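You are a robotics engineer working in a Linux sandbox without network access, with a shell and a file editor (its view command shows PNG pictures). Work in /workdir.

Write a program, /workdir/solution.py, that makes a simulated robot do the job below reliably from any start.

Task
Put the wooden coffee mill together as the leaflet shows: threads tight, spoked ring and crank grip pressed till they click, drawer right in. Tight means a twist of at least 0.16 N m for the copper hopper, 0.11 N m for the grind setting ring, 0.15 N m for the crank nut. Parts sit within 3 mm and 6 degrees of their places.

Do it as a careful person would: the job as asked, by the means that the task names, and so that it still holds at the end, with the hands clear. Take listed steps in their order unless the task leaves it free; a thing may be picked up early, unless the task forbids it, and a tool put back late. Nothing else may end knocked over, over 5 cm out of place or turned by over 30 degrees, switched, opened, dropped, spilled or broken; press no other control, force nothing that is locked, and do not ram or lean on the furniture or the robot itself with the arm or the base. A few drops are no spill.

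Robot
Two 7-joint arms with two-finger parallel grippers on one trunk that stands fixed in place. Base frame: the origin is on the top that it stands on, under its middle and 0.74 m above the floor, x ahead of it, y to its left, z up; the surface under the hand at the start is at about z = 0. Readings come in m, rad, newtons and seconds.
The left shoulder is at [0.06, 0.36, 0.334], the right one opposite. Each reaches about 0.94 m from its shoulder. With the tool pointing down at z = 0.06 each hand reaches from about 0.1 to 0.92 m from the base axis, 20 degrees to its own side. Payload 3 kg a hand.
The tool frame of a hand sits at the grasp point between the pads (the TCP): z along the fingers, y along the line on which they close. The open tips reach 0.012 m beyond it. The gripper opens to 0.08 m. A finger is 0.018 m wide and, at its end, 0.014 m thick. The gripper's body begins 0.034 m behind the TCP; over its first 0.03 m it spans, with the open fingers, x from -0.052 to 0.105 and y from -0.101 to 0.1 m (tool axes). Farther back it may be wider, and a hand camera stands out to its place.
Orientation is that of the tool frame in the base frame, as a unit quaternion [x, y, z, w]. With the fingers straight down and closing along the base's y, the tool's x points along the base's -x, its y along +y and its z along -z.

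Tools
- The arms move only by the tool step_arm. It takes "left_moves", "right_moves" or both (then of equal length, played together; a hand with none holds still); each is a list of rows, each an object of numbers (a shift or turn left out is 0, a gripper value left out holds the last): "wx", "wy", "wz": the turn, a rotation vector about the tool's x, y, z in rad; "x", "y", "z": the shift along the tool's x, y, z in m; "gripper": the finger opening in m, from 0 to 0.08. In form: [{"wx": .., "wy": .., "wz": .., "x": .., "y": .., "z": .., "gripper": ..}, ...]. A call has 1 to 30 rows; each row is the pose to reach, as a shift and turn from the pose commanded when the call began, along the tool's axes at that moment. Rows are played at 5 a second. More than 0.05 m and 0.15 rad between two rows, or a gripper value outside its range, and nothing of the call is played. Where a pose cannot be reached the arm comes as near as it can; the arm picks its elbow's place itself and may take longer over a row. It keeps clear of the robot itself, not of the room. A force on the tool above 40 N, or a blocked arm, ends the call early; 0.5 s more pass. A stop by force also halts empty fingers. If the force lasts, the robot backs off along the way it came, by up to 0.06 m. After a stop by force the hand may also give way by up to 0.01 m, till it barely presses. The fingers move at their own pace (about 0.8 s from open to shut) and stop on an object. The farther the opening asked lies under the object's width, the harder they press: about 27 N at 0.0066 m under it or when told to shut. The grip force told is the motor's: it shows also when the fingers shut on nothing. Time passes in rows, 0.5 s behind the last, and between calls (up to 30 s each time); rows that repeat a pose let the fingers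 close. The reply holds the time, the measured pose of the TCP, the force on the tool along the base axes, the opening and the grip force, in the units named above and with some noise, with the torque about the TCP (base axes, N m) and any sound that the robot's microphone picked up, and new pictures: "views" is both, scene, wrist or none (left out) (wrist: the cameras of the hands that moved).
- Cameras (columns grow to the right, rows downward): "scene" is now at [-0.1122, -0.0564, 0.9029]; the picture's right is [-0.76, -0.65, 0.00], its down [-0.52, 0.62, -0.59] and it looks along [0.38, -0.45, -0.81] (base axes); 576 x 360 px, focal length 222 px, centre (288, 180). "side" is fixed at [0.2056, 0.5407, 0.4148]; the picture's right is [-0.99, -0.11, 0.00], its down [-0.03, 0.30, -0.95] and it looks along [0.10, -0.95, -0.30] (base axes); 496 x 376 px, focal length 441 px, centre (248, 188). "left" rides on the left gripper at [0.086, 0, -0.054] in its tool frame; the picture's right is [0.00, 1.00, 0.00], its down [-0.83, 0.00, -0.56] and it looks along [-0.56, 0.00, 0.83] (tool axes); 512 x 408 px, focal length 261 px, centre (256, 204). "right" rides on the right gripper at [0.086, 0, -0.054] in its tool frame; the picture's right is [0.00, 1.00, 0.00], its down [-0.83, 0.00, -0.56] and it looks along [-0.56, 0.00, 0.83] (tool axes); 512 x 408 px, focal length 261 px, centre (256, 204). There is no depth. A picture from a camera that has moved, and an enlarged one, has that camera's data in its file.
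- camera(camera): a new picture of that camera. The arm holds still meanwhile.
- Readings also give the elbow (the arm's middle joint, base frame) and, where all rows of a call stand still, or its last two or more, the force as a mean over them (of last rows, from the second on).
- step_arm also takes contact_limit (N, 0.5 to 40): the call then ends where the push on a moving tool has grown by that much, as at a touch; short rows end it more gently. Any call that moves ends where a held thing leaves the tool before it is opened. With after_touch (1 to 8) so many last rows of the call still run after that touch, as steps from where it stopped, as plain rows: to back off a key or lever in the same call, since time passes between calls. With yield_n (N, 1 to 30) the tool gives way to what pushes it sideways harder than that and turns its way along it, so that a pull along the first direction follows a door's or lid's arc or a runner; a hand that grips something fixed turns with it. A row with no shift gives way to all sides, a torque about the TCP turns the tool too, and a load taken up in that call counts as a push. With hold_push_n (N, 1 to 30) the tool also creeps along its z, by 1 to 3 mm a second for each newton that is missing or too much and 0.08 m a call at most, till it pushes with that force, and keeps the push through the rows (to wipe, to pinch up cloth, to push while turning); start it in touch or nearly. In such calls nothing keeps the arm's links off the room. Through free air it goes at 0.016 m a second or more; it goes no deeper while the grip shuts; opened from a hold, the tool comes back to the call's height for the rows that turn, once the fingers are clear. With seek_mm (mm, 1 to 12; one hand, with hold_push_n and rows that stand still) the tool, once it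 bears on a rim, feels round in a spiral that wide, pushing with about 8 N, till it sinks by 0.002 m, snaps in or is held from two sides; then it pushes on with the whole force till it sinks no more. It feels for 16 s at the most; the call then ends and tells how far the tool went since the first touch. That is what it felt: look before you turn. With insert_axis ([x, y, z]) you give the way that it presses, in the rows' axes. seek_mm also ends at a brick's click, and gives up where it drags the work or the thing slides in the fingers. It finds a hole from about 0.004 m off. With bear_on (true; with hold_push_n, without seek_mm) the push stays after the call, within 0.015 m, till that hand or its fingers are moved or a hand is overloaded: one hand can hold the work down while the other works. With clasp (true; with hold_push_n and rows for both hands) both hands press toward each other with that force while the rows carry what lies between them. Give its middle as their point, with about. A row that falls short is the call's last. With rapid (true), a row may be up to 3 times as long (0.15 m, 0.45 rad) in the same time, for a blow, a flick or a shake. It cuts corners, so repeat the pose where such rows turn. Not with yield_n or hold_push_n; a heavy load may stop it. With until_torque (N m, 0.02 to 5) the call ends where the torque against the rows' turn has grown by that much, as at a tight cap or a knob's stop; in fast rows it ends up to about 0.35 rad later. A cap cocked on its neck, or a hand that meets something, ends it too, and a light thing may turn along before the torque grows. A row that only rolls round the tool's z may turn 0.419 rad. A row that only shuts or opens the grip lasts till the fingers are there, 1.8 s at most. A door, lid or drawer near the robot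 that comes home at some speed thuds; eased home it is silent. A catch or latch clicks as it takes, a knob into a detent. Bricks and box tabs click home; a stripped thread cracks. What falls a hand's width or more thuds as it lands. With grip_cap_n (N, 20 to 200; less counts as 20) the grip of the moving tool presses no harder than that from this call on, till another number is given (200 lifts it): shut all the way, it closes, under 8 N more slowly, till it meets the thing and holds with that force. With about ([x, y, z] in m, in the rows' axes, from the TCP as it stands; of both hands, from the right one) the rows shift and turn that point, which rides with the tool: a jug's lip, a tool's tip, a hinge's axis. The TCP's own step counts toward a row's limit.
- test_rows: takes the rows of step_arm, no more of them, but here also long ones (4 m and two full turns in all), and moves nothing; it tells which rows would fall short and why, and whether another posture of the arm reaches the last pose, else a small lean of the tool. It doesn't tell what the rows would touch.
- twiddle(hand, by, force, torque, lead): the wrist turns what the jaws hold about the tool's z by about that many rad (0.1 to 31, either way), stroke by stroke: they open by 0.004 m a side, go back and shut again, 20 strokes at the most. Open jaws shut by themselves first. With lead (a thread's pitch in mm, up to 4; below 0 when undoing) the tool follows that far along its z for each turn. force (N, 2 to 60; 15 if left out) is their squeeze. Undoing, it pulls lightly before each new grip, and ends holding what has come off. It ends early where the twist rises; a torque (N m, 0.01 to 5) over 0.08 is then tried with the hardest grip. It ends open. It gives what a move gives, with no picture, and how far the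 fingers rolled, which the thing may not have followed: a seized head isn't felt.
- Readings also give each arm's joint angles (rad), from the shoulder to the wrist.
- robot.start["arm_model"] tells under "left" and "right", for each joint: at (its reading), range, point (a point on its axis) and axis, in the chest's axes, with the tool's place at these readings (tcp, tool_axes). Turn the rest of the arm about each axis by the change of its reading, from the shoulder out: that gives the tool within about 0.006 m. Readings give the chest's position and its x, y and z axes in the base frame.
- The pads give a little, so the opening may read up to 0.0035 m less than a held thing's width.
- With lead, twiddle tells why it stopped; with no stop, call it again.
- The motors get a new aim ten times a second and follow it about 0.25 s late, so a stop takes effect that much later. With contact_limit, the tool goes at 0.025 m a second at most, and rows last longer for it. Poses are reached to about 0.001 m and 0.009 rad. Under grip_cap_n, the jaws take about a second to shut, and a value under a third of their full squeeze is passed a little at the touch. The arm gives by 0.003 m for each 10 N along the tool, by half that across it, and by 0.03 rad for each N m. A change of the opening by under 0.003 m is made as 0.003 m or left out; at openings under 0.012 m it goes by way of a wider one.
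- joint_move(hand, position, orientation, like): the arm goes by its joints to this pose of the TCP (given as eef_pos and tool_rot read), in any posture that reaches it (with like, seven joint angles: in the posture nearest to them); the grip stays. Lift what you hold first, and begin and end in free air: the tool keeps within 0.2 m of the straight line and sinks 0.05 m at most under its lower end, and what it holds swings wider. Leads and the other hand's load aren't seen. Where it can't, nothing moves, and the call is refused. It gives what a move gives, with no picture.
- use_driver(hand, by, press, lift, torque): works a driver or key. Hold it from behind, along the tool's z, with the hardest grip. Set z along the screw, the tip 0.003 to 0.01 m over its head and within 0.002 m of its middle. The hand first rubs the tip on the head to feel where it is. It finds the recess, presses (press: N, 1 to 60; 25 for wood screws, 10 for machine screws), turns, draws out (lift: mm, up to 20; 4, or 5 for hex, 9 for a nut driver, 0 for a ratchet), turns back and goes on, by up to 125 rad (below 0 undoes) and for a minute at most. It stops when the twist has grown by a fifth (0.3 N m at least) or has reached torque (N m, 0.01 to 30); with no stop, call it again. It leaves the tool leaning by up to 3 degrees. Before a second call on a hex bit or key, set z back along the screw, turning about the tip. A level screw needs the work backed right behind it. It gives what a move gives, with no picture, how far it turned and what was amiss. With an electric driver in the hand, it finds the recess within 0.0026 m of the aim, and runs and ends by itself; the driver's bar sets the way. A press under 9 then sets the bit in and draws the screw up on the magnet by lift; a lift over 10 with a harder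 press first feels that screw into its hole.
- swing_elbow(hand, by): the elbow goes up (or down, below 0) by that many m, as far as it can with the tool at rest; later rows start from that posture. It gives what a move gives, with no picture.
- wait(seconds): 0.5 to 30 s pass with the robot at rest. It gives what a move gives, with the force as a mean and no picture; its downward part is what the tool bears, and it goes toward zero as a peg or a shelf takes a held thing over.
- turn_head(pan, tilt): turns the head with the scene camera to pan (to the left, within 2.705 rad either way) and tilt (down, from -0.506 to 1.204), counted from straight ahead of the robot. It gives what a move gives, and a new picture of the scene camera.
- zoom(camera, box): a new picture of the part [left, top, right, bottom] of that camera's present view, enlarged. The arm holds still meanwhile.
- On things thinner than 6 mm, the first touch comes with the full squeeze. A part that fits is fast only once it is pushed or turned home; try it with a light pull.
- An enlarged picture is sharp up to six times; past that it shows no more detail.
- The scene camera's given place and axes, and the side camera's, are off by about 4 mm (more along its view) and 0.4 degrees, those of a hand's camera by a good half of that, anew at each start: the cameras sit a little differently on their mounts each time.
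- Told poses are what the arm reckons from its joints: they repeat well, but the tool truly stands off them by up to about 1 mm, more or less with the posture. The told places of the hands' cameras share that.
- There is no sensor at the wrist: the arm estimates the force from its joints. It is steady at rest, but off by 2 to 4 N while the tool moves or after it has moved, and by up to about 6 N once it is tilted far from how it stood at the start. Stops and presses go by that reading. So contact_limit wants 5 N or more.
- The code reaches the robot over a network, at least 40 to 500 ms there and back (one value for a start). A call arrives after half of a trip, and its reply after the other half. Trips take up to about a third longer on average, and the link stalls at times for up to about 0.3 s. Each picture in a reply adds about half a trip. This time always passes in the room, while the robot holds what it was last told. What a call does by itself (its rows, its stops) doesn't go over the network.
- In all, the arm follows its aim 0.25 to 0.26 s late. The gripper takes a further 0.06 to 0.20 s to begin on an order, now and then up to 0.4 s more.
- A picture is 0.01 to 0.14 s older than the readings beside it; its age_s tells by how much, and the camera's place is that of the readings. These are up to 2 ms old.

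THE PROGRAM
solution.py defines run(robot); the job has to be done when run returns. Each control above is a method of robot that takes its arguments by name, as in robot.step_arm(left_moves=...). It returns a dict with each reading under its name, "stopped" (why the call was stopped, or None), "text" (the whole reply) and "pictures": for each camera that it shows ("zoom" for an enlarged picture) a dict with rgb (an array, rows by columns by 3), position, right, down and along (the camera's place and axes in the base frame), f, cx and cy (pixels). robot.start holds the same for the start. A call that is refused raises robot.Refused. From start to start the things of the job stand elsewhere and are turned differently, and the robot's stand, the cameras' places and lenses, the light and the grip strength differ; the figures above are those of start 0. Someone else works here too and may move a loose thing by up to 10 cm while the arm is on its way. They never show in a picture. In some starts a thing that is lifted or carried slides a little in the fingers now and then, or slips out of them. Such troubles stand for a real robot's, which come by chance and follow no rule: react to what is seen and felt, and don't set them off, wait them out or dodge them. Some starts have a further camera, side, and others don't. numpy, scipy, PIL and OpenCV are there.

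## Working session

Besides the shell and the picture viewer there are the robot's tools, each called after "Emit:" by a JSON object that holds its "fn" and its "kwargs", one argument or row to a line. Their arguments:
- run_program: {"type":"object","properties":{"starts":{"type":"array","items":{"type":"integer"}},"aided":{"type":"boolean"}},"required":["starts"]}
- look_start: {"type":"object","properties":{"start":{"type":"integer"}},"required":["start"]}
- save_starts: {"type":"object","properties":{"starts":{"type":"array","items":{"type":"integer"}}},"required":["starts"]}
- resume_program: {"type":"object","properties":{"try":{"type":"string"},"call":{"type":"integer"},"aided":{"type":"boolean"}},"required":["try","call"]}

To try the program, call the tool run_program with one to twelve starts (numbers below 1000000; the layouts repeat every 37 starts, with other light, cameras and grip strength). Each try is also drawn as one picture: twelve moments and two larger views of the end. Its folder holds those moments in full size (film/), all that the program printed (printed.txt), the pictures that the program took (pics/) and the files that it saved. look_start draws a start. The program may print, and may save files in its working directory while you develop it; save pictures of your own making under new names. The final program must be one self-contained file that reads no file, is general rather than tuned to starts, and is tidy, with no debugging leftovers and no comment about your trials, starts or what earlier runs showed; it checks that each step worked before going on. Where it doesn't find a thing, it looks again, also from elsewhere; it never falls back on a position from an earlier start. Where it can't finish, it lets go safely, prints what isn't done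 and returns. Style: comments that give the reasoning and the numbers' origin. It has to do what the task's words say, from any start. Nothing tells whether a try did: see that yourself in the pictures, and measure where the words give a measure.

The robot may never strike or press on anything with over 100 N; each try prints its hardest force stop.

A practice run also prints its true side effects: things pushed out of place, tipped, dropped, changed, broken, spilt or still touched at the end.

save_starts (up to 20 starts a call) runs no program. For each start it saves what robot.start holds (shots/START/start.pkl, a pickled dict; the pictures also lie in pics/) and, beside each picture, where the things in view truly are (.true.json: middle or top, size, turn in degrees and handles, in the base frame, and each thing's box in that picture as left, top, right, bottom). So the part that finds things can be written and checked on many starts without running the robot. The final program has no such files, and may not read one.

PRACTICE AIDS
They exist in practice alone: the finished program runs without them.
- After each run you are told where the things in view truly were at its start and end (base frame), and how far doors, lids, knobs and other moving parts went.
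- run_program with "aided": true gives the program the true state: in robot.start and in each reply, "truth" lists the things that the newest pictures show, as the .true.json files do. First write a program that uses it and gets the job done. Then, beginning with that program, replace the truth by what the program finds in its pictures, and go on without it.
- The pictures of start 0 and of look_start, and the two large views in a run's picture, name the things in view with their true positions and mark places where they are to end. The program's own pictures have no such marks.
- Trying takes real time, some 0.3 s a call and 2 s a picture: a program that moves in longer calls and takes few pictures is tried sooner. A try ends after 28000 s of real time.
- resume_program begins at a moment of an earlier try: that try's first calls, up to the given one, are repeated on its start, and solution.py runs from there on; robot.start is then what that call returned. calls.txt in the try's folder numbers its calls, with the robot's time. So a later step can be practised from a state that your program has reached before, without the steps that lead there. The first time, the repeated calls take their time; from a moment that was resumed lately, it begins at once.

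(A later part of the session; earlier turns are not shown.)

```bash
cd /workdir; cat dev/src/70_job.py
```

```text
# --------------------------------------------------------------------------------------
# The job, in the leaflet's order. Places are given on the mill.
# --------------------------------------------------------------------------------------
SEATS = {model: pose(np.array(place) * MM) for model, place in {
    DRAWER: (0, -20, 10), BURR: (0, 0, 70), SHAFT: (0, 0, 58), HOPPER: (0, 0, 70), SPOKED: (0, 0, 120),
    BUSH: (0, 0, 124.8), SETTING: (0, 0, 132), SPACER: (0, 0, 152), CRANK: (0, 0, 161),
    NUT: (0, 0, 171), GRIP: (72, 0, 171)}.items()}
# How far over its seat a part first meets something that guides it, and how far over it the
# part then comes to rest, on the start of its thread or on its catch (mm).
ENTRY = {BURR: 10, SHAFT: 12, HOPPER: 10, SPOKED: 5, BUSH: 47, SETTING: 8, SPACER: 20, CRANK: 22, NUT: 12, GRIP: 13}
RESTS = {HOPPER: 4.5, SPOKED: 1.6, SETTING: 4.5, NUT: 5.5, GRIP: 2}
PITCH = {HOPPER: 1.5 * MM, SETTING: 1.5 * MM, NUT: 0.8 * MM}
STROKE, LAST_TURN = 2.0, 0.25        # rad
# Offsets (mm) for the tries after each look: along the camera's view, which is less sure, and across it.
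PECKS = [[(0, 0), (0, 0)], [(0, 0), (0.9, 0), (-0.9, 0)], [(0, 0), (0, 0.8), (0, -0.8), (1.7, 0), (-1.7, 0)],
         [(0, 0), (0.9, 0.8), (-0.9, -0.8), (0.9, -0.8), (-0.9, 0.8)], [(0, 0), (2.5, 0), (-2.5, 0)],
         [(0, 0), (0, 1.6), (0, -1.6)]]
DROOP = swung(np.eye(4), np.array([0.009, 0, 0]), (0, 7 * DEG, 0))    # the crank, till its nut is tight


class Job(Hands):
    def on_mill(self, x, y, z):
        return carry(self.cell.mill.frame, np.array([x, y, z]) * MM)

    def foot(self, arm):
        """Where the load's origin is on the mill."""
        return (inverse(self.cell.mill.frame) @ arm.tool @ arm.in_hand)[:3, 3]

    def note_fitted(self, thing, on_mill):
        self.cell.fitted[thing] = on_mill
        self.cell.set_mill(self.cell.mill.frame)

    # ---- drawer ----
    def drawer_ways(self, grasp, mill=None):
        """Down in front of the opening, and in till the fingers are near the mill."""
        mill = self.cell.mill.frame if mill is None else mill
        return [[mill @ pose(np.array(place) * MM) @ grasp
                 for place in ((0, -116, 90), (0, -116, 11.5), (0, -59, 11.5))]]

    def turn_mill(self):
        """Slides the mill round by its collar where it opens towards something that stays."""
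        cell, mill, drawer = self.cell, self.cell.mill, self.cell.things[DRAWER]
        for _ in range(10):
            start, options = mill.frame, []

            def lane(frame):
                mill.frame = frame
                found = cheapest(self.best_way(arm, self.drawer_ways(hold.tool), hold.opening, drawer,
                                               inverse(hold.tool), True)
                                 for arm in cell.arms for hold in HOLDS[DRAWER] if hold.cost < 0.5)
                mill.frame = start
                return found

            if lane(start):
                return
            for yaw in np.array([25, -25, 45, -45, 65, -65, 90, -90]) * DEG:
                for shift in np.array([(0, 0, 0), (-20, 0, 0), (0, 20, 0), (0, -20, 0)]) * MM:
                    end = shifted(start @ upright(0, 0, 0, yaw), shift)
                    use = lane(end)
                    for arm, hold in itertools.product(cell.arms, HOLDS[MILL]) if use else []:
                        ways = [way_down(start @ hold.tool, LIFT) + way_down(end @ hold.tool, LIFT)[::-1]]
                        way = self.best_way(arm, ways, hold.opening, mill, inverse(hold.tool), True)
                        if way:
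                            way.cost += use.cost + 2 * abs(yaw)
                            way.hold, way.in_hand, way.end, way.use = hold, inverse(hold.tool), end, use
                            options.append(way)
                    if options:
                        break
                if options:
                    break
            way = cheapest(options)
            if way is None:
                break
            if way.in_way:
                self.move(way.in_way[0], [way.room, way.use.room])
                continue
            self.take(mill, way)
            way.arm.line(way.end @ way.hold.tool, 0.005)
            self.let_go(way.arm)
            way.arm.rise(LIFT)
            self.see_mill(way.arm)
        raise Trouble("there is no room in front of the mill for the drawer")

    def see_front(self, arms):
        return self.inspect(arms, yaw_of(self.cell.mill.frame) + np.array([90, 65, 115, 40, 140]) * DEG)

    def start_drawer(self, drawer):
        """Slides the drawer in as far as the fingers can go with it."""
        self.turn_mill()
        grasp = self.prepare(drawer, HOLDS[DRAWER], self.drawer_ways, self.cell.arms)
        arm, back = grasp.arm, (0, DRAWER.high[1], 0)
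        self.see_front([arm])       # now, since the drawer in the hand hides the mill
        self.take(drawer, grasp)
        self.bring(arm, self.drawer_ways)
        self.see_load(arm)
        arm.line(self.drawer_ways(inverse(arm.in_hand))[0][1], 0.015)
        arm.line(arm.putting(back, self.on_mill(0, -57, 11.5)))
        if self.feel(arm, arm.putting(back, self.on_mill(0, -2.5, 11.5))) > 5 * MM:
            arm.line(arm.putting(back, self.on_mill(0, -60, 11.5)), 0.01)
            raise Trouble("the drawer caught on its way in")
        self.let_go(arm)
        self.note_fitted(drawer, pose((0, -0.059, 0.010)))
        arm.rise(LIFT)

    def push_drawer(self, drawer):
        """Pushes the knob with shut fingers. The mill slides at 7 N, so this cannot force anything."""
        cell = self.cell

        def ways():
            # The pads' side is 9 mm from the TCP. At 38 mm the tips are level with the knob's middle.
            out = cell.fitted[drawer][1, 3] + DRAWER.low[1] - 0.02
            home = SEATS[DRAWER][1, 3] + DRAWER.low[1] - 0.009
            return [[cell.mill.frame @ pose(place, hand_rot(side * np.pi / 2, -side * pitch * DEG))
                     for place in ((0, out, 0.11), (0, out, 0.038), (0, home + 2 * MM, 0.038))]
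                    for side in (1, -1) for pitch in (0, 10, 20)]

        way = cheapest(self.best_way(arm, ways(), 0, drawer) for arm in cell.arms)
        if way:
            self.see_front([way.arm])
            way = self.best_way(way.arm, ways(), 0, drawer)
        if way is None:
            raise Trouble("no hand reaches the drawer's knob")
        arm = way.arm
        self.go(way)
        arm.fingers(0)
        self.feel(arm, way.tools[1])
        self.feel(arm, way.tools[2], 0.012)
        arm.line(way.tools[1], 0.02)
        arm.rise(LIFT, 0.02)
        self.note_fitted(drawer, SEATS[DRAWER])
        return arm

    # ---- parts that go on from above ----
    def seats(self, model):
        """The poses on the mill that a part may take."""
        if model is CRANK:
            # Any side of the square will do for now that leaves the left free for the stopping hand.
            seats = [upright(0, 0, 0, self.square + k * np.pi / 2) @ SEATS[CRANK] for k in range(4)]
            return [seat for seat in seats if (self.cell.mill.frame @ seat)[1, 0] < 0.3]
        seat = SEATS[model]
        if model is GRIP:
            seat = upright(0, 0, 0, yaw_of(self.cell.fitted[self.cell.things[CRANK]])) @ seat
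        return [seat @ upright(0, 0, 0, spin) for spin in YAWS]

    def work_on(self, model, rise):
        """The ways down to a part's seat; the hopper needs room for a stroke there, too."""
        twist = STROKE if model is HOPPER else 0

        def work(grasp):
            places = [self.cell.mill.frame @ seat for seat in self.seats(model)]
            return [way_down(place @ grasp, rise) + [place @ upright(0, 0, 0, -twist) @ grasp] for place in places]
        return work

    @staticmethod
    def holds_on(model):
        """twiddle needs the tool along the thread, and only the pads' grooves keep burr and grip upright."""
        return [hold for hold in HOLDS[model] if hold.lean < (1 if model in (BURR, SETTING, NUT, GRIP) else 56) * DEG]

    def arms_for(self, model):
        """Only the left hand has room to lie level at the crank, so the right one turns the nut."""
        return [self.cell.right] if model is NUT else self.cell.arms

    def see_guide(self, arm):
        """How far the shaft's tip or the crank's pin, which takes the load, is from where the mill puts it."""
        cell = self.cell
        if SEATS[arm.load.model][2, 3] < SEATS[BUSH][2, 3]:
            return np.zeros(3)
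        guide, tip = (CRANK, (CRANK_LENGTH, 0, 0.015)) if arm.load.model is GRIP else (SHAFT, (0, 0, 0.113))
        guide = cell.things[guide]
        picture = cell.look(arm, carry(guide.frame, tip), 0.035)
        cell.screen(picture, [guide], arm)
        start, _ = best_shift(picture, guide.model, guide.frame, np.eye(3)[:2], 3 * MM, 0.3 * MM)
        frame, share = fit(picture, guide.model, guide.frame, np.eye(4), [MM, MM, 0, 0, 0, 0], 0.6 * MM, start)
        return (frame - guide.frame)[:3, 3] * (share > GOOD_FIT)

    def lower_on(self, thing):
        """Fetches a part and lowers it till it rests; the hand still holds it then."""
        cell, model = self.cell, thing.model
        top = max(other.frame[2, 3] + other.model.height for other in cell.fitted)
        rise = top + 0.012 - SEATS[model][2, 3]
        work = self.work_on(model, rise)
        grasp = self.prepare(thing, self.holds_on(model), work, self.arms_for(model))
        self.take(thing, grasp)
        arm = grasp.arm
        way = self.bring(arm, work)
        planned = inverse(cell.mill.frame) @ way.tools[1] @ arm.in_hand
        rest, taken = SEATS[model][2, 3] + RESTS.get(model, 0) * MM, arm.in_hand
        for offsets, askew in zip(PECKS, np.array([0, 0, 10, -10, 20, -20]) * DEG * (model is CRANK)):
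            self.see_load(arm)
            # Heights are known better from the grasp than from the picture, unless the part has slid.
            if abs((arm.tool @ (arm.in_hand - taken))[2, 3]) > 1.5 * MM:
                taken = arm.in_hand
            self.see_mill(arm)
            on_mill = planned @ upright(0, 0, 0, askew)
            seat = shifted(cell.mill.frame @ on_mill, self.see_guide(arm))
            above = shifted(seat @ inverse(arm.in_hand), rise * UP)
            if tilt_of(inverse(above) @ way.tools[0]) > 4 * DEG and not self.best_way(
                    arm, [way_down(seat @ inverse(arm.in_hand), rise)], arm.hold.opening, thing, arm.in_hand):
                raise Trouble(f"the {thing} has swung round in the fingers")
            arm.line(shifted(above, -5 * MM * UP))
            sideways, stuck = unit(arm.tool[:3, 1] * (1, 1, 0)), None
            # If it lands on a rim, it is lifted a little and tried a millimetre or two aside.
            for forward, aside in np.array(offsets) * MM:
                aim = np.r_[seat[:2, 3], rest - 3 * MM] + forward * np.cross(sideways, UP) + aside * sideways
                if stuck:
                    arm.line(arm.putting((0, 0, 0), np.r_[aim[:2], stuck + 2.5 * MM]))
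                self.feel(arm, arm.putting((0, 0, 0), aim), 0.1 if stuck else (ENTRY[model] + 7) * MM)
                stuck = (arm.tool @ arm.in_hand)[2, 3]
                if (arm.tool @ taken)[2, 3] < rest + (2 if model in (SPOKED, SETTING) else 3) * MM:
                    self.note_fitted(thing, on_mill @ DROOP if model is CRANK else on_mill)
                    return arm
            arm.line(above, 0.01)
        raise Trouble(f"the {thing} does not go down to its place")

    def leave(self, arm):
        self.let_go(arm)
        self.cell.set_mill(self.cell.mill.frame)
        arm.rise(0.07, 0.02)

    # ---- threads and catches ----
    def screw_by_strokes(self, arm):
        """Screws the hopper down with the leaning hand, which twiddle cannot do.

        The torque reading drifts as the arm moves, so a stop counts only if the next try
        ends at once, too."""
        axis, first = self.on_mill(0, 0, 100), arm.command

        def at(angle, before):
            sunk = min(PITCH[HOPPER] * (before + angle) / (2 * np.pi), RESTS[HOPPER] * MM)
            return shifted(swung(first, axis, -angle * UP), -sunk * UP)

        for done in np.arange(0, 5 * 2 * np.pi, STROKE):
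            angle, last_stop = 0.0, -np.inf
            while angle < STROKE - 0.05:
                step = 0.02 if angle - last_stop < 0.15 else 0.1
                angles = np.arange(angle + step, STROKE + step / 2, step)[:20]
                stopped = arm.play([at(a, done) for a in angles], until_torque=0.3)["stopped"]
                angle = -rotvec_of(arm.tool[:3, :3] @ first[:3, :3].T)[2] if stopped else angles[-1]
                if stopped and angle - last_stop < 0.1:
                    return
                last_stop = angle if stopped else last_stop
            arm.fingers(arm.hold.opening)
            arm.line(at(0, done + STROKE))
            arm.fingers(0)
        raise Trouble("the hopper does not get tight")

    def twiddle(self, arm, torque):
        """Runs a thread down. A call ends after a minute, and a stop counts only if the next try ends at once."""
        model, rolled = arm.load.model, 0.0
        while rolled < (RESTS[model] * MM / PITCH[model] + 3) * 2 * np.pi:
            reply = self.cell.call("twiddle", hand=arm.side, by=31, force=15, torque=torque, lead=PITCH[model] / MM)
            arm.expect(arm.tool, True)
            rolled += max(reply["fingers rolled"], 2)
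            if reply["stopped"] and reply["fingers rolled"] < 1.5:
                break
        # The torque reading is off by as much as the thread needs. A last turn with the hardest grip
        # does not go by it: the pads slip on the nut at 0.3 N m, the spoked ring in the hopper at 0.2.
        arm.fingers(arm.hold.opening)
        arm.line(arm.command @ upright(0, 0, 0, -LAST_TURN))
        arm.fingers(0, grip_cap_n=200)
        arm.play(between(arm.command, arm.command @ upright(0, 0, 0, LAST_TURN), 1, 0.03))

    def clicked(self):
        return bool(re.search("snap|click", " ".join(self.cell.sounds)))

    def press(self, arm):
        """Pushes straight down, two millimetres at a time, till the catch is heard."""
        self.cell.sounds.clear()
        for _ in range(8):
            arm.play([shifted(arm.command, -0.5 * MM * k * UP) for k in range(1, 5)], contact_limit=30)
            if self.clicked():
                return
            if arm.reading("wrist_force")[2] > 33:
                break
        raise Trouble("no click was heard")

    def press_ring(self):
        """Presses the spoked ring home with the finger tips, on its hub or on what sits on that."""
        cell = self.cell
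        top, opening = next((cell.things[model], opening) for model, opening in
                            ((SETTING, 0.031), (BUSH, 0.012), (SPOKED, 0.015)) if cell.things[model] in cell.fitted)

        def ways():
            tips = carry(top.frame, (0, 0, top.model.height + FINGER_TIP + 5 * MM))
            return [way_down(pose(tips, hand_rot(yaw)), 0.06) for yaw in YAWS]

        way = cheapest(self.best_way(arm, ways(), opening, top) for arm in cell.arms)
        if way is None:
            raise Trouble("no hand gets above the spoked ring")
        arm = way.arm
        self.go(way)
        arm.fingers(OPEN)
        self.see_mill(arm)
        arm.fingers(opening)
        tool = pose(ways()[0][1][:3, 3], way.tools[1][:3, :3])
        arm.line(shifted(tool, 0.045 * UP))
        try:
            self.feel(arm, shifted(tool, -7 * MM * UP), 0.012)
            self.press(arm)
        finally:
            arm.rise(0.06, 0.02)

    # ---- crank ----
    def see_square(self):
        """Looks how the shaft's square stands; the shaft turns freely and has been brushed."""
        cell = self.cell
        arm, _ = self.inspect(cell.arms)
        frame = cell.things[SHAFT].frame @ upright(0, 0, 0, -yaw_of(cell.fitted[cell.things[SHAFT]]))
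        picture = cell.look(arm, carry(frame, SQUARE.middle), 0.03)
        cell.screen(picture, [], arm)
        frame, _ = best_turn(picture, SQUARE, frame, frame[:3, 3], np.arange(-45, 45, 3) * DEG, 1.5 * MM, 0.2 * MM)
        self.square = yaw_of(inverse(cell.mill.frame) @ frame)
        return picture, frame

    def see_crank(self, arms):
        """Looks which way the crank points; gives the angle from the leaflet's direction."""
        cell, crank, grip = self.cell, self.cell.things[CRANK], self.cell.things[GRIP]
        arm, _ = self.inspect(arms)
        turning = [thing for thing in (crank, grip) if thing in cell.fitted]
        picture = cell.look(arm, self.on_mill(0, 0, 170), 0.18)
        cell.screen(picture, turning, arm)
        model = joined("crank", [(thing.model, inverse(crank.frame) @ thing.frame) for thing in turning])
        axis = self.on_mill(0, 0, 166)
        frame, _ = best_turn(picture, model, crank.frame, axis, np.arange(0, 360, 2.5) * DEG, 0, 2 * MM)
        frame, share = fit(picture, model, frame, pose(axis), [0.5 * MM] * 3 + [1 * DEG, 1 * DEG, 3 * DEG])
        if share < GOOD_FIT:
            raise Trouble("the crank is not seen on the shaft")
        change = upright(0, 0, 0, yaw_of(frame) - yaw_of(crank.frame))
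        for thing in turning:
            self.note_fitted(thing, change @ cell.fitted[thing])
        return yaw_of(cell.fitted[crank])

    def stop_crank(self, arm):
        """Holds the other hand's shut fingers into the crank's circle, level, under the turning hand.

        Without that, shaft and crank go round with the nut."""
        cell, helper = self.cell, arm.other
        crank = cell.things[CRANK].frame[:3, 0]
        ways = []
        for heading, pitch in itertools.product(YAWS, np.array([-90, -100, -80, 90, 100]) * DEG):
            rot = hand_rot(heading, pitch)
            inward = unit(rot[:, 2] * (1, 1, 0))
            if -inward @ crank < np.cos(30 * DEG):
                tool = pose(self.on_mill(0, 0, 163) - CRANK_LENGTH * inward, rot)
                ways.append([shifted(tool, -0.06 * inward), tool])
        sweep = norm(HAND_BALLS[:, :2]) + HAND_BALLS[:, 3]
        cell.fixtures.append(round_block(pose(arm.tool[:3, 3]), sweep.max(), (0.027, 0.15)))
        try:
            way = self.best_way(helper, ways, 0, other_joints=arm.joints)
            if way is None:
                raise Trouble("the other hand does not reach the crank")
            helper.fingers(0)
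            helper.travel(way.posture)
            self.feel(helper, way.tools[1])
        finally:
            cell.fixtures.pop()
        return way

    def aim_crank(self):
        """Turns the crank by its tight nut till it points as in the leaflet."""
        cell, nut, hold = self.cell, self.cell.things[NUT], HOLDS[NUT][0]
        for _ in range(4):
            angle = self.see_crank(cell.arms)
            if abs(angle) < 1.2 * DEG:
                return

            def ways():
                tools = [cell.mill.frame @ seat @ hold.tool for seat in self.seats(NUT)]
                return [way_down(tool, 0.06) + [tool @ upright(0, 0, 0, angle)] for tool in tools]

            way = cheapest(self.best_way(arm, ways(), hold.opening, nut) for arm in cell.arms)
            if way is None:
                break
            arm, on_mill = way.arm, inverse(cell.mill.frame) @ way.tools[1]
            self.go(way)
            arm.fingers(hold.opening)
            self.see_mill(arm)
            self.close_on(nut, arm, hold, cell.mill.frame @ on_mill)
            arm.line(arm.command @ upright(0, 0, 0, angle))
            for thing in (cell.things[CRANK], cell.things[GRIP]):
                if thing in cell.fitted:
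                    cell.fitted[thing] = upright(0, 0, 0, -angle) @ cell.fitted[thing]
            self.leave(arm)
        raise Trouble("the crank does not point as in the leaflet")

    def press_grip(self, grip):
        """Squeezes grip and crank between the fingers of a level hand.

        A push from above on the crank's end would lever the spoked ring out of its catch."""
        cell, crank = self.cell, self.cell.things[CRANK]
        top = GRIP.height + (CRANK.solids[0].half[2] * 2 + RESTS[GRIP] * MM / 2)
        opening = top + 0.018

        def way_in(rot):
            tool = pose(carry(crank.frame, (CRANK_LENGTH, 0, top / 2)), rot) @ pose((0, 0, -0.003))
            return [tool @ pose((0, 0, -0.06)), tool]

        rots = [turn(2, yaw_of(crank.frame) + swing * DEG) @ turn(1, -np.pi / 2) @ turn(2, side * np.pi / 2)
                for swing in range(-80, 81, 20) for side in (1, -1)]
        way = cheapest(self.best_way(arm, [way_in(rot) for rot in rots], opening, grip) for arm in cell.arms)
        if way is None:
            raise Trouble("no hand lies level at the crank grip")
        arm = way.arm
        self.go(way)
        arm.fingers(opening)
        self.see_mill(arm)
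        tool = way_in(way.tools[1][:3, :3])[1]
        if self.feel(arm, tool) < 2 * MM:
            cell.sounds.clear()
            arm.fingers(0, grip_cap_n=24)
            arm.fingers(opening, grip_cap_n=200)
        arm.line(way.tools[0], 0.015)
        if not self.clicked():
            raise Trouble("the crank grip did not click")

    def fit(self, thing):
        cell, model = self.cell, thing.model
        if model is DRAWER:
            self.start_drawer(thing)
            self.push_drawer(thing)
            return
        if model is CRANK:
            self.see_square()
        arm = self.lower_on(thing)
        if model is HOPPER:
            self.screw_by_strokes(arm)
        elif model is SPOKED:
            self.press(arm)
        elif model is SETTING:
            self.twiddle(arm, 0.2)
        elif model is NUT:
            way = self.stop_crank(arm)
            self.twiddle(arm, 0.25)
            way.arm.line(way.tools[0])
            way.arm.park()
            crank = cell.things[CRANK]
            self.note_fitted(crank, cell.fitted[crank] @ inverse(DROOP))
        self.leave(arm)
        if model is NUT:
            self.see_crank(cell.arms)
        if model is GRIP:
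            self.press_grip(thing)
            self.aim_crank()
```

```bash
cd /workdir; cat dev/hooks.py dev/x9.py dev/build.sh dev/p.sh dev/off.py dev/feas.py; cat /tmp/feas/all.txt | tail -5
```

```text
# ======================= development hooks (not part of the final program) =======================
import pickle,time,traceback,os
np.set_printoptions(precision=2,suppress=True,linewidth=170)
SHORT={'wooden coffee mill':MILL,'grounds drawer':DRAWER,'ring burr':BURR,'burr shaft':SHAFT,'bronze bush':BUSH,'crank spacer':SPACER,'mill crank':CRANK,'copper hopper':HOPPER,'spoked bearing ring':SPOKED,'grind setting ring':SETTING,'crank nut':NUT,'crank grip':GRIP,'shaft holder':HOLDER,'leaflet':'leaflet'}
DEV=SimpleNamespace(n=0,pic=0,truth={},verbose=True,t0=time.time())
def true_frame(m,t):
    f=upright(*t['centre'],t['yaw']*DEG)
    return f@pose(-m.middle*np.array([not m.round,not m.round,1]))
def note_truth(r):
    for t in r.get('truth') or []:
        if t['name']=='mesh filter': DEV.filter=t['centre']
        m=SHORT.get(t['name'])
        if m is None or (m=='leaflet' and t['centre'][1]>0.05): continue
        DEV.truth[m]=t
def say(*a): print(f'[{DEV.n}]',*a,flush=True)
def extra_text(r):
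    keep=[l for l in r['text'].split('\n') if l and not l.startswith(('stops so far','left joints allow','right joints allow','t:','left_','right_','chest','head pan','truth','picture','Picture'))]
    return ' / '.join(keep).replace('the force on the tool changed by as much as was asked; the commanded pose now lies on the row\'s line, as far along as the tool got','touch')[:420]
_call=Cell.call
def call(self,name,**kw):
    try: r=_call(self,name,**kw)
    except self.robot.Refused as e:
        raise
    DEV.n+=1; note_truth(r)
    side=kw.get('hand') or('left' if 'left_moves' in kw else 'right')
    opts={k:v for k,v in kw.items() if not k.endswith('_moves') and k not in('hand','position','orientation','like')}
    if name in('zoom','camera'): return r
    x=extra_text(r)
    if x or r['stopped'] or(DEV.verbose and opts):
        say(name,side[0],opts,np.array(r[side+'_eef_pos'])*1e3,'F',r[side+'_wrist_force'],'T',r[side+'_wrist_torque'],'w %.1f'%(r[side+'_width']*1e3),'|',x)
    return r
Cell.call=call
def overlay(P,items,tag):
    im=P.rgb[:,:,::-1].copy()
    for model,frame in items:
        own,n=P.outline(model,frame)
        for u in P.project(carry(frame,own)): cv2.circle(im,(int((u[0]-.5)*16),int((u[1]-.5)*16)),12,(255,255,0),-1,cv2.LINE_AA,4)
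    im=np.ascontiguousarray(im[::-1,::-1] if P.tool is not None else im); cv2.putText(im,tag,(4,400),0,.5,(0,255,255),1,cv2.LINE_AA)
    DEV.pic+=1; cv2.imwrite(f'fit{DEV.pic:03d}_c{DEV.n}.jpg',im)
    pickle.dump(dict(rgb=P.rgb,f=P.focal,cx=P.centre[0],cy=P.centre[1],camera=P.camera,tool=P.tool,items=[(m.name,f) for m,f in items],fingers=[f for _,f in P.fingers]),open(f'fit{DEV.pic:03d}.pkl','wb'))
_fit=fit
def fit(P,model,frame,*a,**k):
    f,share=_fit(P,model,frame,*a,**k)
    if getattr(DEV,'quiet',0): DEV.last=P; DEV.shares.append(round(share,2)); return f,share
    overlay(P,[(model,f)],f'{model.name} {share:.2f}')
    say(f'  fit{DEV.pic:03d}',model.name,'at',f[:3,3]*1e3,'yaw %.1f tilt %.1f share %.2f'%(yaw_of(f)/DEG,tilt_of(f)/DEG,share))
    return f,share
_cal=Cell.calibrate
def calibrate(self,arm):
    _cal(self,arm); e=self.mount_error[arm]; say('calibrated',arm.side,e[:3,3]*1e3,rotvec_of(e[:3,:3])*1e3,'mill',self.mill.frame[:3,3]*1e3,yaw_of(self.mill.frame)/DEG)
Cell.calibrate=calibrate
_see=Hands.see_load
def see_load(self,arm,*a,**k):
    b=arm.in_hand; DEV.quiet=1; DEV.shares=[]
    try: _see(self,arm,*a,**k)
    finally:
        DEV.quiet=0; d=arm.in_hand@inverse(b)
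        if DEV.shares: overlay(DEV.last,[(arm.load.model,DEV.last.tool@arm.in_hand)],str(DEV.shares))
        say(f'  fit{DEV.pic:03d} in hand moved',(arm.in_hand-b)[:3,3]*1e3,rotvec_of(d[:3,:3])/DEG,DEV.shares)
Hands.see_load=see_load
_plan=Planner.plan
def describe(g): return g and '%s cost %.1f+%.1f w%.0f pitch %.0f in way %s'%(g.arm.side,g.cost,g.use.cost,g.hold.width*1e3,np.arcsin(g.hold.tool[2,0])/DEG,[str(t) for t in g.in_way+g.use.in_way])
def plan(self,thing,*a,**k):
    t=time.time();p=_plan(self,thing,*a,**k)
    say('plan',thing,describe(p[0]),'uses',[(u.arm.side[0],round(float(u.cost),1)) for u in p[1][:3]],'%.1fs'%(time.time()-t)); return p
Planner.plan=plan
_pm=Planner.plan_move
def plan_move(self,thing,*a,**k):
    t=time.time();p=_pm(self,thing,*a,**k)
    say('  move',thing,describe(p),thing.frame[:2,3],'->',p and p.use.tools[-1][:2,3],'%.1fs'%(time.time()-t)); return p
Planner.plan_move=plan_move
def from_truth(cell,line):
    note_truth(cell.robot.start); fx,fy=getattr(DEV,'filter',(.44,line+.083))[:2]; I=pose((fx-.44,0,0)); L=fy-.083; cell.wall=L-.71; cell.tape=L
    for m,t in DEV.truth.items():
        if m!='leaflet':
            cell.things[m].frame=true_frame(m,t)
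            if m is not SHAFT: cell.things[m].frame[2,3]=0
            if t['tilt']>30 and m.round: cell.things[m].frame=upright(*t['centre'][:2],0,(t['yaw']+33)*DEG)@m.resting(turn(1,t['tilt']*DEG))
    b=[box_block(I,(-1,1.5),(-2,L-.71),(-1,2)),box_block(I,(.73,2),(-2,2),(-1,2)),box_block(I,(.25,.5),(L+.025,L+.9),(0,.075)),box_block(I,(.15,.8),(L+.18,L+.9),(0,.075)),box_block(I,(.4,.8),(L+.2,L+.9),(0,.16)),round_block(np.eye(4),.055,(0,.2)),box_block(np.eye(4),(-.2,.02),(-.05,.05),(0,1))]
    for y in(-.36,.36): b+=[round_block(pose((.06,y,0)),.075,(0,.27)),box_block(pose((.06,y,0)),(-.16,.05),(-.095,.095),(0,.1))]
    t=DEV.truth['leaflet']
    for f in(upright(.184+fx,L+.268,0,-np.pi/2),upright(*t['centre'][:2],0,t['yaw']*DEG)):
        b.append(box_block(f@pose((0,-.0965,0),turn(0,-.52)),(-.21,.21),(0,.2),(-.02,.31)))
    cell.fixtures=b
def tr(*ms):
    for m in ms: t=DEV.truth.get(m); say('  truth',m.name,t and(t['centre'],t['yaw'],t['tilt'],t['foot_top_z']))
def save_state(cell,name):
    pickle.dump(dict(frames={m.name:t.frame for m,t in cell.things.items()},fitted={t.model.name:f for t,f in cell.fitted.items()},err={a.side:e for a,e in cell.mount_error.items()},fix=cell.fixtures,wall=cell.wall,
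        mount={a.side:m for a,m in cell.mount.items()},start=dict(cell.robot.start,truth=None,pictures={k:dict(p,rgb=p['rgb'].shape) for k,p in cell.robot.start['pictures'].items()}),n=DEV.n,load={a.side:(a.load and a.load.model.name,a.in_hand,a.hold and (a.hold.tool,a.hold.width)) for a in cell.arms}),open(name+'.state','wb')); say('saved',name)
class Resumed:
    def __init__(s,robot,start): s.r=robot; s.start=dict(start,**{k:v for k,v in robot.start.items() if k not in('pictures','arm_model')})
    def __getattr__(s,n): return getattr(s.r,n)
def restore(robot):
    import base64,zlib
    st,start=pickle.loads(zlib.decompress(base64.b64decode(STATE)))
    for p in start['pictures'].values(): p['rgb']=np.zeros(p['rgb'],np.uint8)
    c=Cell(Resumed(robot,start)); by={m.name:t for m,t in c.things.items()}
    for n,f in st['frames'].items(): by[n].frame=f
    c.fitted={by[n]:f for n,f in st['fitted'].items()}; c.fixtures=st['fix']; c.wall=st['wall']; c.tape=c.wall+.71; DEV.n=st['n']
    for k,v in st.get('more',{}).items(): setattr(c,k,v)
    for a in c.arms:
        c.mount[a]=st['mount'][a.side]
        if a.side in st['err']: c.mount_error[a]=st['err'][a.side]
        n,a.in_hand,h=st['load'][a.side]
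        if n: a.load=by[n]; a.hold=Hold(*h)
    note_truth(robot.start)
    return c
def show(a,tag=''):
    r=a.cell.reply;s=a.side;say(tag,a.tool[:3,3]*1e3,'yaw %.1f'%(yaw_of(a.tool)/DEG),'F',r[s+'_wrist_force'],'T',r[s+'_wrist_torque'],'w %.1f'%(a.width*1e3))
def show(a,tag=''):
    r=a.cell.reply;s=a.side;say(tag,a.tool[:3,3]*1e3,'yaw %.1f'%(yaw_of(a.tool)/DEG),'F',r[s+'_wrist_force'],'T',r[s+'_wrist_torque'],'w %.1f'%(a.width*1e3))
def state(c,tag):
    c.call('camera',camera='scene')
    say(tag,[(m.name.split()[-1],DEV.truth[m]['yaw'],DEV.truth[m]['tilt'],DEV.truth[m]['foot_top_z'][0]) for m in(MILL,HOPPER,SPOKED,SETTING,SHAFT,CRANK,NUT,GRIP)])
_sq=Job.see_square
def see_square(s):
    P,f=_sq(s); overlay(P,[(SQUARE,f)],'square'); say('square',wrap(yaw_of(f),np.pi/2)/DEG,f[:3,3]*1e3,'pic',DEV.pic); state(s.cell,'sq')
Job.see_square=see_square
_sg=Job.see_guide
def see_guide(s,a):
    d=_sg(s,a); say('  guide',d*1e3); return d
Job.see_guide=see_guide
_lo=Job.lower_on
def lower_on(s,t):
    a=_lo(s,t); say('  landed',t,s.foot(a)*1e3); return a
Job.lower_on=lower_on
def pop_it(j):
    c=j.cell; grip=c.things[GRIP]; top=carry(grip.frame,(0,0,GRIP.height+FINGER_TIP+.004))
    way=cheapest(j.best_way(a,[way_down(pose(top,hand_rot(yaw_of(c.things[CRANK].frame)+s)),.05) for s in(0,np.pi)],.014,grip) for a in c.arms)
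    j.go(way); a=way.arm; a.fingers(.014); c.sounds.clear(); j.feel(a,shifted(way.tools[1],-.008*UP),.02)
    for k in range(8):
        if c.sounds: break
        a.play([shifted(a.command,-MM*UP)]*3); show(a,'push')
    a.rise(.06,.02); state(c,'popped'); j.press_ring(); state(c,'repressed')
def run(robot):
    DEV.verbose=False
    try:
        c=Cell(robot); j=Job(c); from_truth(c,.167); y=DEV.truth[MILL]['centre'][1]
        for a in c.arms: a.other.park(); c.calibrate(a)
        for m in list(SEATS):
            say('=====',m.name)
            for k in range(4):
                th=c.things[m]
                try:
                    if th.lies:
                        a=j.face(th.middle,.2,c.arms); P=c.look(a,th.middle,th.model.size+.04); th.frame,sh=c.search(P,m,th.frame,.012,np.pi)
                    j.fit(th); break
                except Trouble as e:
                    say('TROUBLE',e); c.call('camera',camera='left'); c.call('camera',camera='right'); c.call('camera',camera='scene'); tr(m)
                    if any(a.load for a in c.arms) or k==3 or th in c.fitted or 'stopped' in str(e): raise
                    for o in c.things.values():
                        if o.frame is None or o is th:
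                            t=DEV.truth[o.model]; o.frame=true_frame(o.model,t); tr(o.model)
                            if t['foot_top_z'][0]>.02: raise
                            if o.model is not SHAFT: o.frame[2,3]=0
                            if t['tilt']>30: o.frame=upright(*t['centre'][:2])@o.model.resting(turn(1,t['tilt']*DEG))
                    for a in c.arms:
                        if a.tool[2,3]<.08: a.fingers(min(a.width+.04,.08)); a.rise(.08)
            if m in(NUT,GRIP): state(c,'done')
        pop_it(j)
        for a in c.arms: a.park()
    except Exception: traceback.print_exc(file=__import__('sys').stdout,limit=-2)
    state(c,'end'); print('.'*1400)
#!/bin/sh
# build.sh            -> final program;  build.sh FILE... -> development build with hooks and the given files
cd /workdir
if [ $# -eq 0 ]; then cat dev/src/*.py > solution.py; else cat dev/src/*.py dev/hooks.py "$@" > solution.py; fi
python3 -m py_compile solution.py && rm -rf __pycache__
#!/bin/sh
# prints the last run's log (or that of run $1)
d=$(ls -d /workdir/runs/$1* | tail -1); echo $d; grep -v '^\.\.\.\.' $d/printed.txt | cut -c1-${2:-260}
# offline harness: a Cell from a start's truth with a kinematic stand-in for the robot
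from lib import *
exec(compile(open('/workdir/dev/hooks.py').read(),'hooks','exec'))
LINES={0:-.033,2:-.033,11:-.033,29:-.033,5:-.133,13:-.133,6:.117,9:.117,10:.117,23:.117,35:.117,12:.067,17:.067,18:.067,20:.067,32:.067,33:.067}
class Mock:
    class Refused(Exception): pass
    def __init__(s,n):
        s.start=pickle.load(open(f'/workdir/shots/{n}/start.pkl','rb'))
        s.start['truth']=[t for cam in('left','right','side','scene') if os.path.exists(f'/workdir/shots/{n}/pics/000_{cam}.true.json') for t in json.load(open(f'/workdir/shots/{n}/pics/000_{cam}.true.json'))['things']]
        s.state={k:v for k,v in s.start.items() if k.startswith(('left_','right_'))}; s.state.update(stopped=None,text='',pictures={}); s.calls=0; s.worst=1
    def arm(s,side): return getattr(s.cell,side)
    def put(s,side,q):
        t=s.arm(side).tool_at(q); s.state.update({side+'_joint angles':list(q),side+'_eef_pos':list(t[:3,3]),side+'_tool_rot':list(Rotation.from_matrix(t[:3,:3]).as_quat())})
    def joint_move(s,hand,position,orientation,like): s.put(hand,np.array(like)); return dict(s.state)
    def step_arm(s,**kw):
        for side in('left','right'):
            rows=kw.get(side+'_moves')
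            if not rows: continue
            a=s.arm(side); assert len(rows)<=30
            tools=[a.command@pose([r.get(k,0) for k in 'xyz'],Rotation.from_rotvec([r.get('w'+k,0) for k in 'xyz']).as_matrix()) for r in rows]
            fine=[t for p,q in zip([a.command]+tools,tools) for t in between(p,q,.012,.06)]
            way,good=a.follow(a.joints,fine)
            gap=a.link_gap(way[:,0],s.cell.blocks(),a.other.joints).min()
            if not good[0] or gap<.004: say('!!! MOCK bad line',side,good[0],'gap %.3f'%gap,tools[-1][:3,3],traceback.extract_stack(limit=7)[0].name,traceback.extract_stack(limit=6)[0].name,traceback.extract_stack(limit=5)[0].name)
            s.put(side,way[-1,0])
            for r in rows:
                if 'gripper' in r: s.state[side+'_width']=r['gripper'] if r['gripper']>0 else getattr(a,'mock_width',0)
        return dict(s.state)
def cell_of(n):
    DEV.truth.clear(); DEV.__dict__.pop('filter',None); r=Mock(n); c=Cell(r); r.cell=c; from_truth(c,LINES.get(n%37,.167)); return c
from off import *
Hands.locate=lambda s,t,a,*k,**kw: None
Hands.see_load=lambda s,a: None
Hands.see_mill=lambda s,a: None
_co=Hands.close_on
def close_on(s,t,a,h,tool): a.mock_width=h.width; _co(s,t,a,h,tool)
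Hands.close_on=close_on
def see_square(s): s.inspect(s.cell.arms); s.square=np.random.uniform(-.7,.7)
Job.see_square=see_square
def see_crank(s,arms): s.inspect(arms); return yaw_of(s.cell.fitted[s.cell.things[CRANK]])
Job.see_crank=see_crank
_sc=Job.stop_crank
def stop_crank(s,a):
    w=_sc(s,a); cr=s.cell.things[CRANK]; d=-w.tools[1][:3,2]; s.note_fitted(cr,upright(0,0,0,np.arctan2(d[1],d[0])+.3-yaw_of(s.cell.mill.frame))@SEATS[CRANK]@DROOP); say('post',w.arm.side,'cost %.1f'%w.cost,w.tools[1][:3,2],w.tools[1][2,0]); return w
Job.stop_crank=stop_crank
Job.press=lambda s,a:None; Job.see_guide=lambda s,a:np.zeros(3); Job.clicked=lambda s:True; Job.twiddle=lambda s,*a:None
_st=Job.screw_by_strokes
def st(s,a):
    try:_st(s,a)
    except Trouble: pass
Job.screw_by_strokes=st
DEV.verbose=False
for n in map(int,sys.argv[1:]):
    print('=== start',n); t0=time.time(); c=cell_of(n); j=Job(c)
    try:
        miss=[m.name for m,t in c.things.items() if t.frame is None]
        if miss: print('unknown',miss)
        for m in SEATS:
            if c.things[m].frame is not None: j.fit(c.things[m])
        j.press_ring()
        for a in c.arms: a.park()
        print('RESULT',n,'ok %.0fs'%(time.time()-t0),DEV.n,'calls')
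    except Exception as e:
        print('RESULT',n,'FAIL',repr(e),'%.0fs'%(time.time()-t0))
        if not isinstance(e,Trouble): traceback.print_exc(file=sys.stdout)
    DEV.n=0
  File "/workdir/dev/off.py", line 30, in cell_of
    DEV.truth.clear(); DEV.__dict__.pop('filter',None); r=Mock(n); c=Cell(r); r.cell=c; from_truth(c,LINES.get(n%37,.167)); return c
                                                                                        ~~~~~~~~~~^^^^^^^^^^^^^^^^^^^^^^^^
  File "hooks", line 83, in from_truth
KeyError: 'leaflet'
```

```bash
cd /workdir; (cd dev; for n in 14 15 16 17 18 19 20 21 22 23 24 25 26 27 28 29 30 31 32 33 34 35 36; do timeout 400 python3 feas.py $n; done > /tmp/feas/all2.txt 2>&1 &) ; dev/p.sh 034_start21 230 | grep -n -i -E "pop|snap|click|crack" | head -20;  dev/p.sh 034_start21 230 | tail -32
```

```text
109:[247] step_arm r {'contact_limit': 30} [ 390.3 -100.4  146.6] F [-6.8, -8.3, 28.4] T [-0.22, 0.03, -0.02] w 22.0 | heard: snap
220:[417] step_arm l {} [395.  -96.2 210.7] F [-0.2, 0.8, -1.5] T [-0.1, 0.08, -0.1] w 18.4 | heard: pop
286:[552] step_arm r {'grip_cap_n': 24} [378.6 -26.6 184.6] F [-3.1, -1.2, 0.5] T [-0.1, 0.33, -0.01] w 46.8 | heard: snap
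301:[591] popped [('body', -91.0, 0, 0.0), ('hopper', -43.0, 0, 0.07), ('ring', 136.0, 0, 0.121), ('ring', 64.0, 0, 0.133), ('shaft', -14.0, 1, 0.058), ('crank', -93.0, 1, 0.161), ('nut', -32.0, 1, 0.172), ('grip', 50.0, 1, 0.171)]
310:    raise Trouble("no click was heard")
311:<run_path>.Trouble: no click was heard
[540]   fit088 mill at [ 389.02 -100.16    0.29] yaw -91.7 tilt 0.0 share 0.79
[541]   fit089 crank at [388.97 -99.92 161.29] yaw 97.5 tilt 0.0 share 0.86
[541]   guide [-0.05  0.23  0.  ]
[543]   landed crank grip [-71.35 -11.42 171.19]
[550]   fit090 mill at [ 390.73 -100.01    0.23] yaw -90.6 tilt 0.0 share 0.71
[552] step_arm r {'grip_cap_n': 24} [378.6 -26.6 184.6] F [-3.1, -1.2, 0.5] T [-0.1, 0.33, -0.01] w 46.8 | heard: snap
[559]   fit091 mill at [391.83 -99.42  -0.76] yaw -91.0 tilt 0.0 share 0.85
[560]   fit092 crank at [391.59 -99.2  160.5 ] yaw 97.9 tilt 1.2 share 0.90
[564]   fit093 mill at [389.47 -99.78  -0.35] yaw -91.2 tilt 0.0 share 0.85
[573]   fit094 mill at [388.85 -99.94  -0.41] yaw -91.7 tilt 0.0 share 0.84
[574]   fit095 crank at [388.78 -99.84 160.67] yaw -92.0 tilt 1.0 share 0.92
[575] done [('body', -91.0, 0, 0.0), ('hopper', -43.0, 0, 0.07), ('ring', 135.0, 0, 0.121), ('ring', 64.0, 0, 0.133), ('shaft', -13.0, 0, 0.059), ('crank', -92.0, 0, 0.162), ('nut', -31.0, 0, 0.172), ('grip', 51.0, 0, 0.172)]
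[582] push [ 386.2 -173.3  218.5] yaw 88.1 F [0.9, -1.5, 5.4] T [-0.14, 0.06, -0.03] w 14.4
[583] push [ 387.1 -173.3  218.2] yaw 88.1 F [-0.5, -2.4, 7.4] T [-0.13, -0.05, 0.05] w 14.4
[584] push [ 386.9 -174.1  217.8] yaw 88.1 F [0.5, -0.6, 8.4] T [-0.16, 0.05, 0.08] w 14.4
[585] push [ 387.1 -174.   217.8] yaw 88.1 F [0.4, -1.2, 9.0] T [-0.16, 0.06, 0.09] w 14.4
[586] push [ 387.2 -174.2  217.5] yaw 88.1 F [1.0, -2.0, 11.2] T [-0.22, 0.09, 0.09] w 14.4
[587] push [ 387.  -174.6  217. ] yaw 88.1 F [0.1, -2.3, 12.3] T [-0.14, 0.05, 0.07] w 14.4
[588] push [ 387.  -174.6  217. ] yaw 88.1 F [0.2, -2.3, 12.3] T [-0.14, 0.05, 0.07] w 14.4
[589] push [ 386.7 -174.4  216.9] yaw 88.1 F [0.6, -4.0, 13.6] T [-0.12, 0.01, 0.05] w 14.4
[591] popped [('body', -91.0, 0, 0.0), ('hopper', -43.0, 0, 0.07), ('ring', 136.0, 0, 0.121), ('ring', 64.0, 0, 0.133), ('shaft', -14.0, 1, 0.058), ('crank', -93.0, 1, 0.161), ('nut', -32.0, 1, 0.172), ('grip', 50.0, 1, 0.171)]
[594]   fit096 mill at [391.81 -99.73   0.2 ] yaw -90.8 tilt 0.0 share 0.83
[597] step_arm l {'contact_limit': 7.0} [391.9 -99.7 165.5] F [0.2, -0.1, -0.4] T [0.09, 0.09, 0.05] w 31.0 | stopped in row 19 (left hand): touch
[598] step_arm l {'contact_limit': 7.0} [392.  -99.7 165.5] F [0.8, 0.1, 0.1] T [0.08, 0.19, 0.0] w 31.0 | stopped in row 5 (left hand): touch
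Traceback (most recent call last):
  File "solution.py", line 1832, in press_ring
    self.press(arm)
    ~~~~~~~~~~^^^^^
  File "solution.py", line 1808, in press
    raise Trouble("no click was heard")
<run_path>.Trouble: no click was heard
[608] end [('body', -91.0, 0, 0.0), ('hopper', -43.0, 0, 0.07), ('ring', 136.0, 0, 0.12), ('ring', 65.0, 0, 0.132), ('shaft', -13.0, 1, 0.058), ('crank', -92.0, 1, 0.16), ('nut', -31.0, 1, 0.171), ('grip', 50.0, 1, 0.17)]
```

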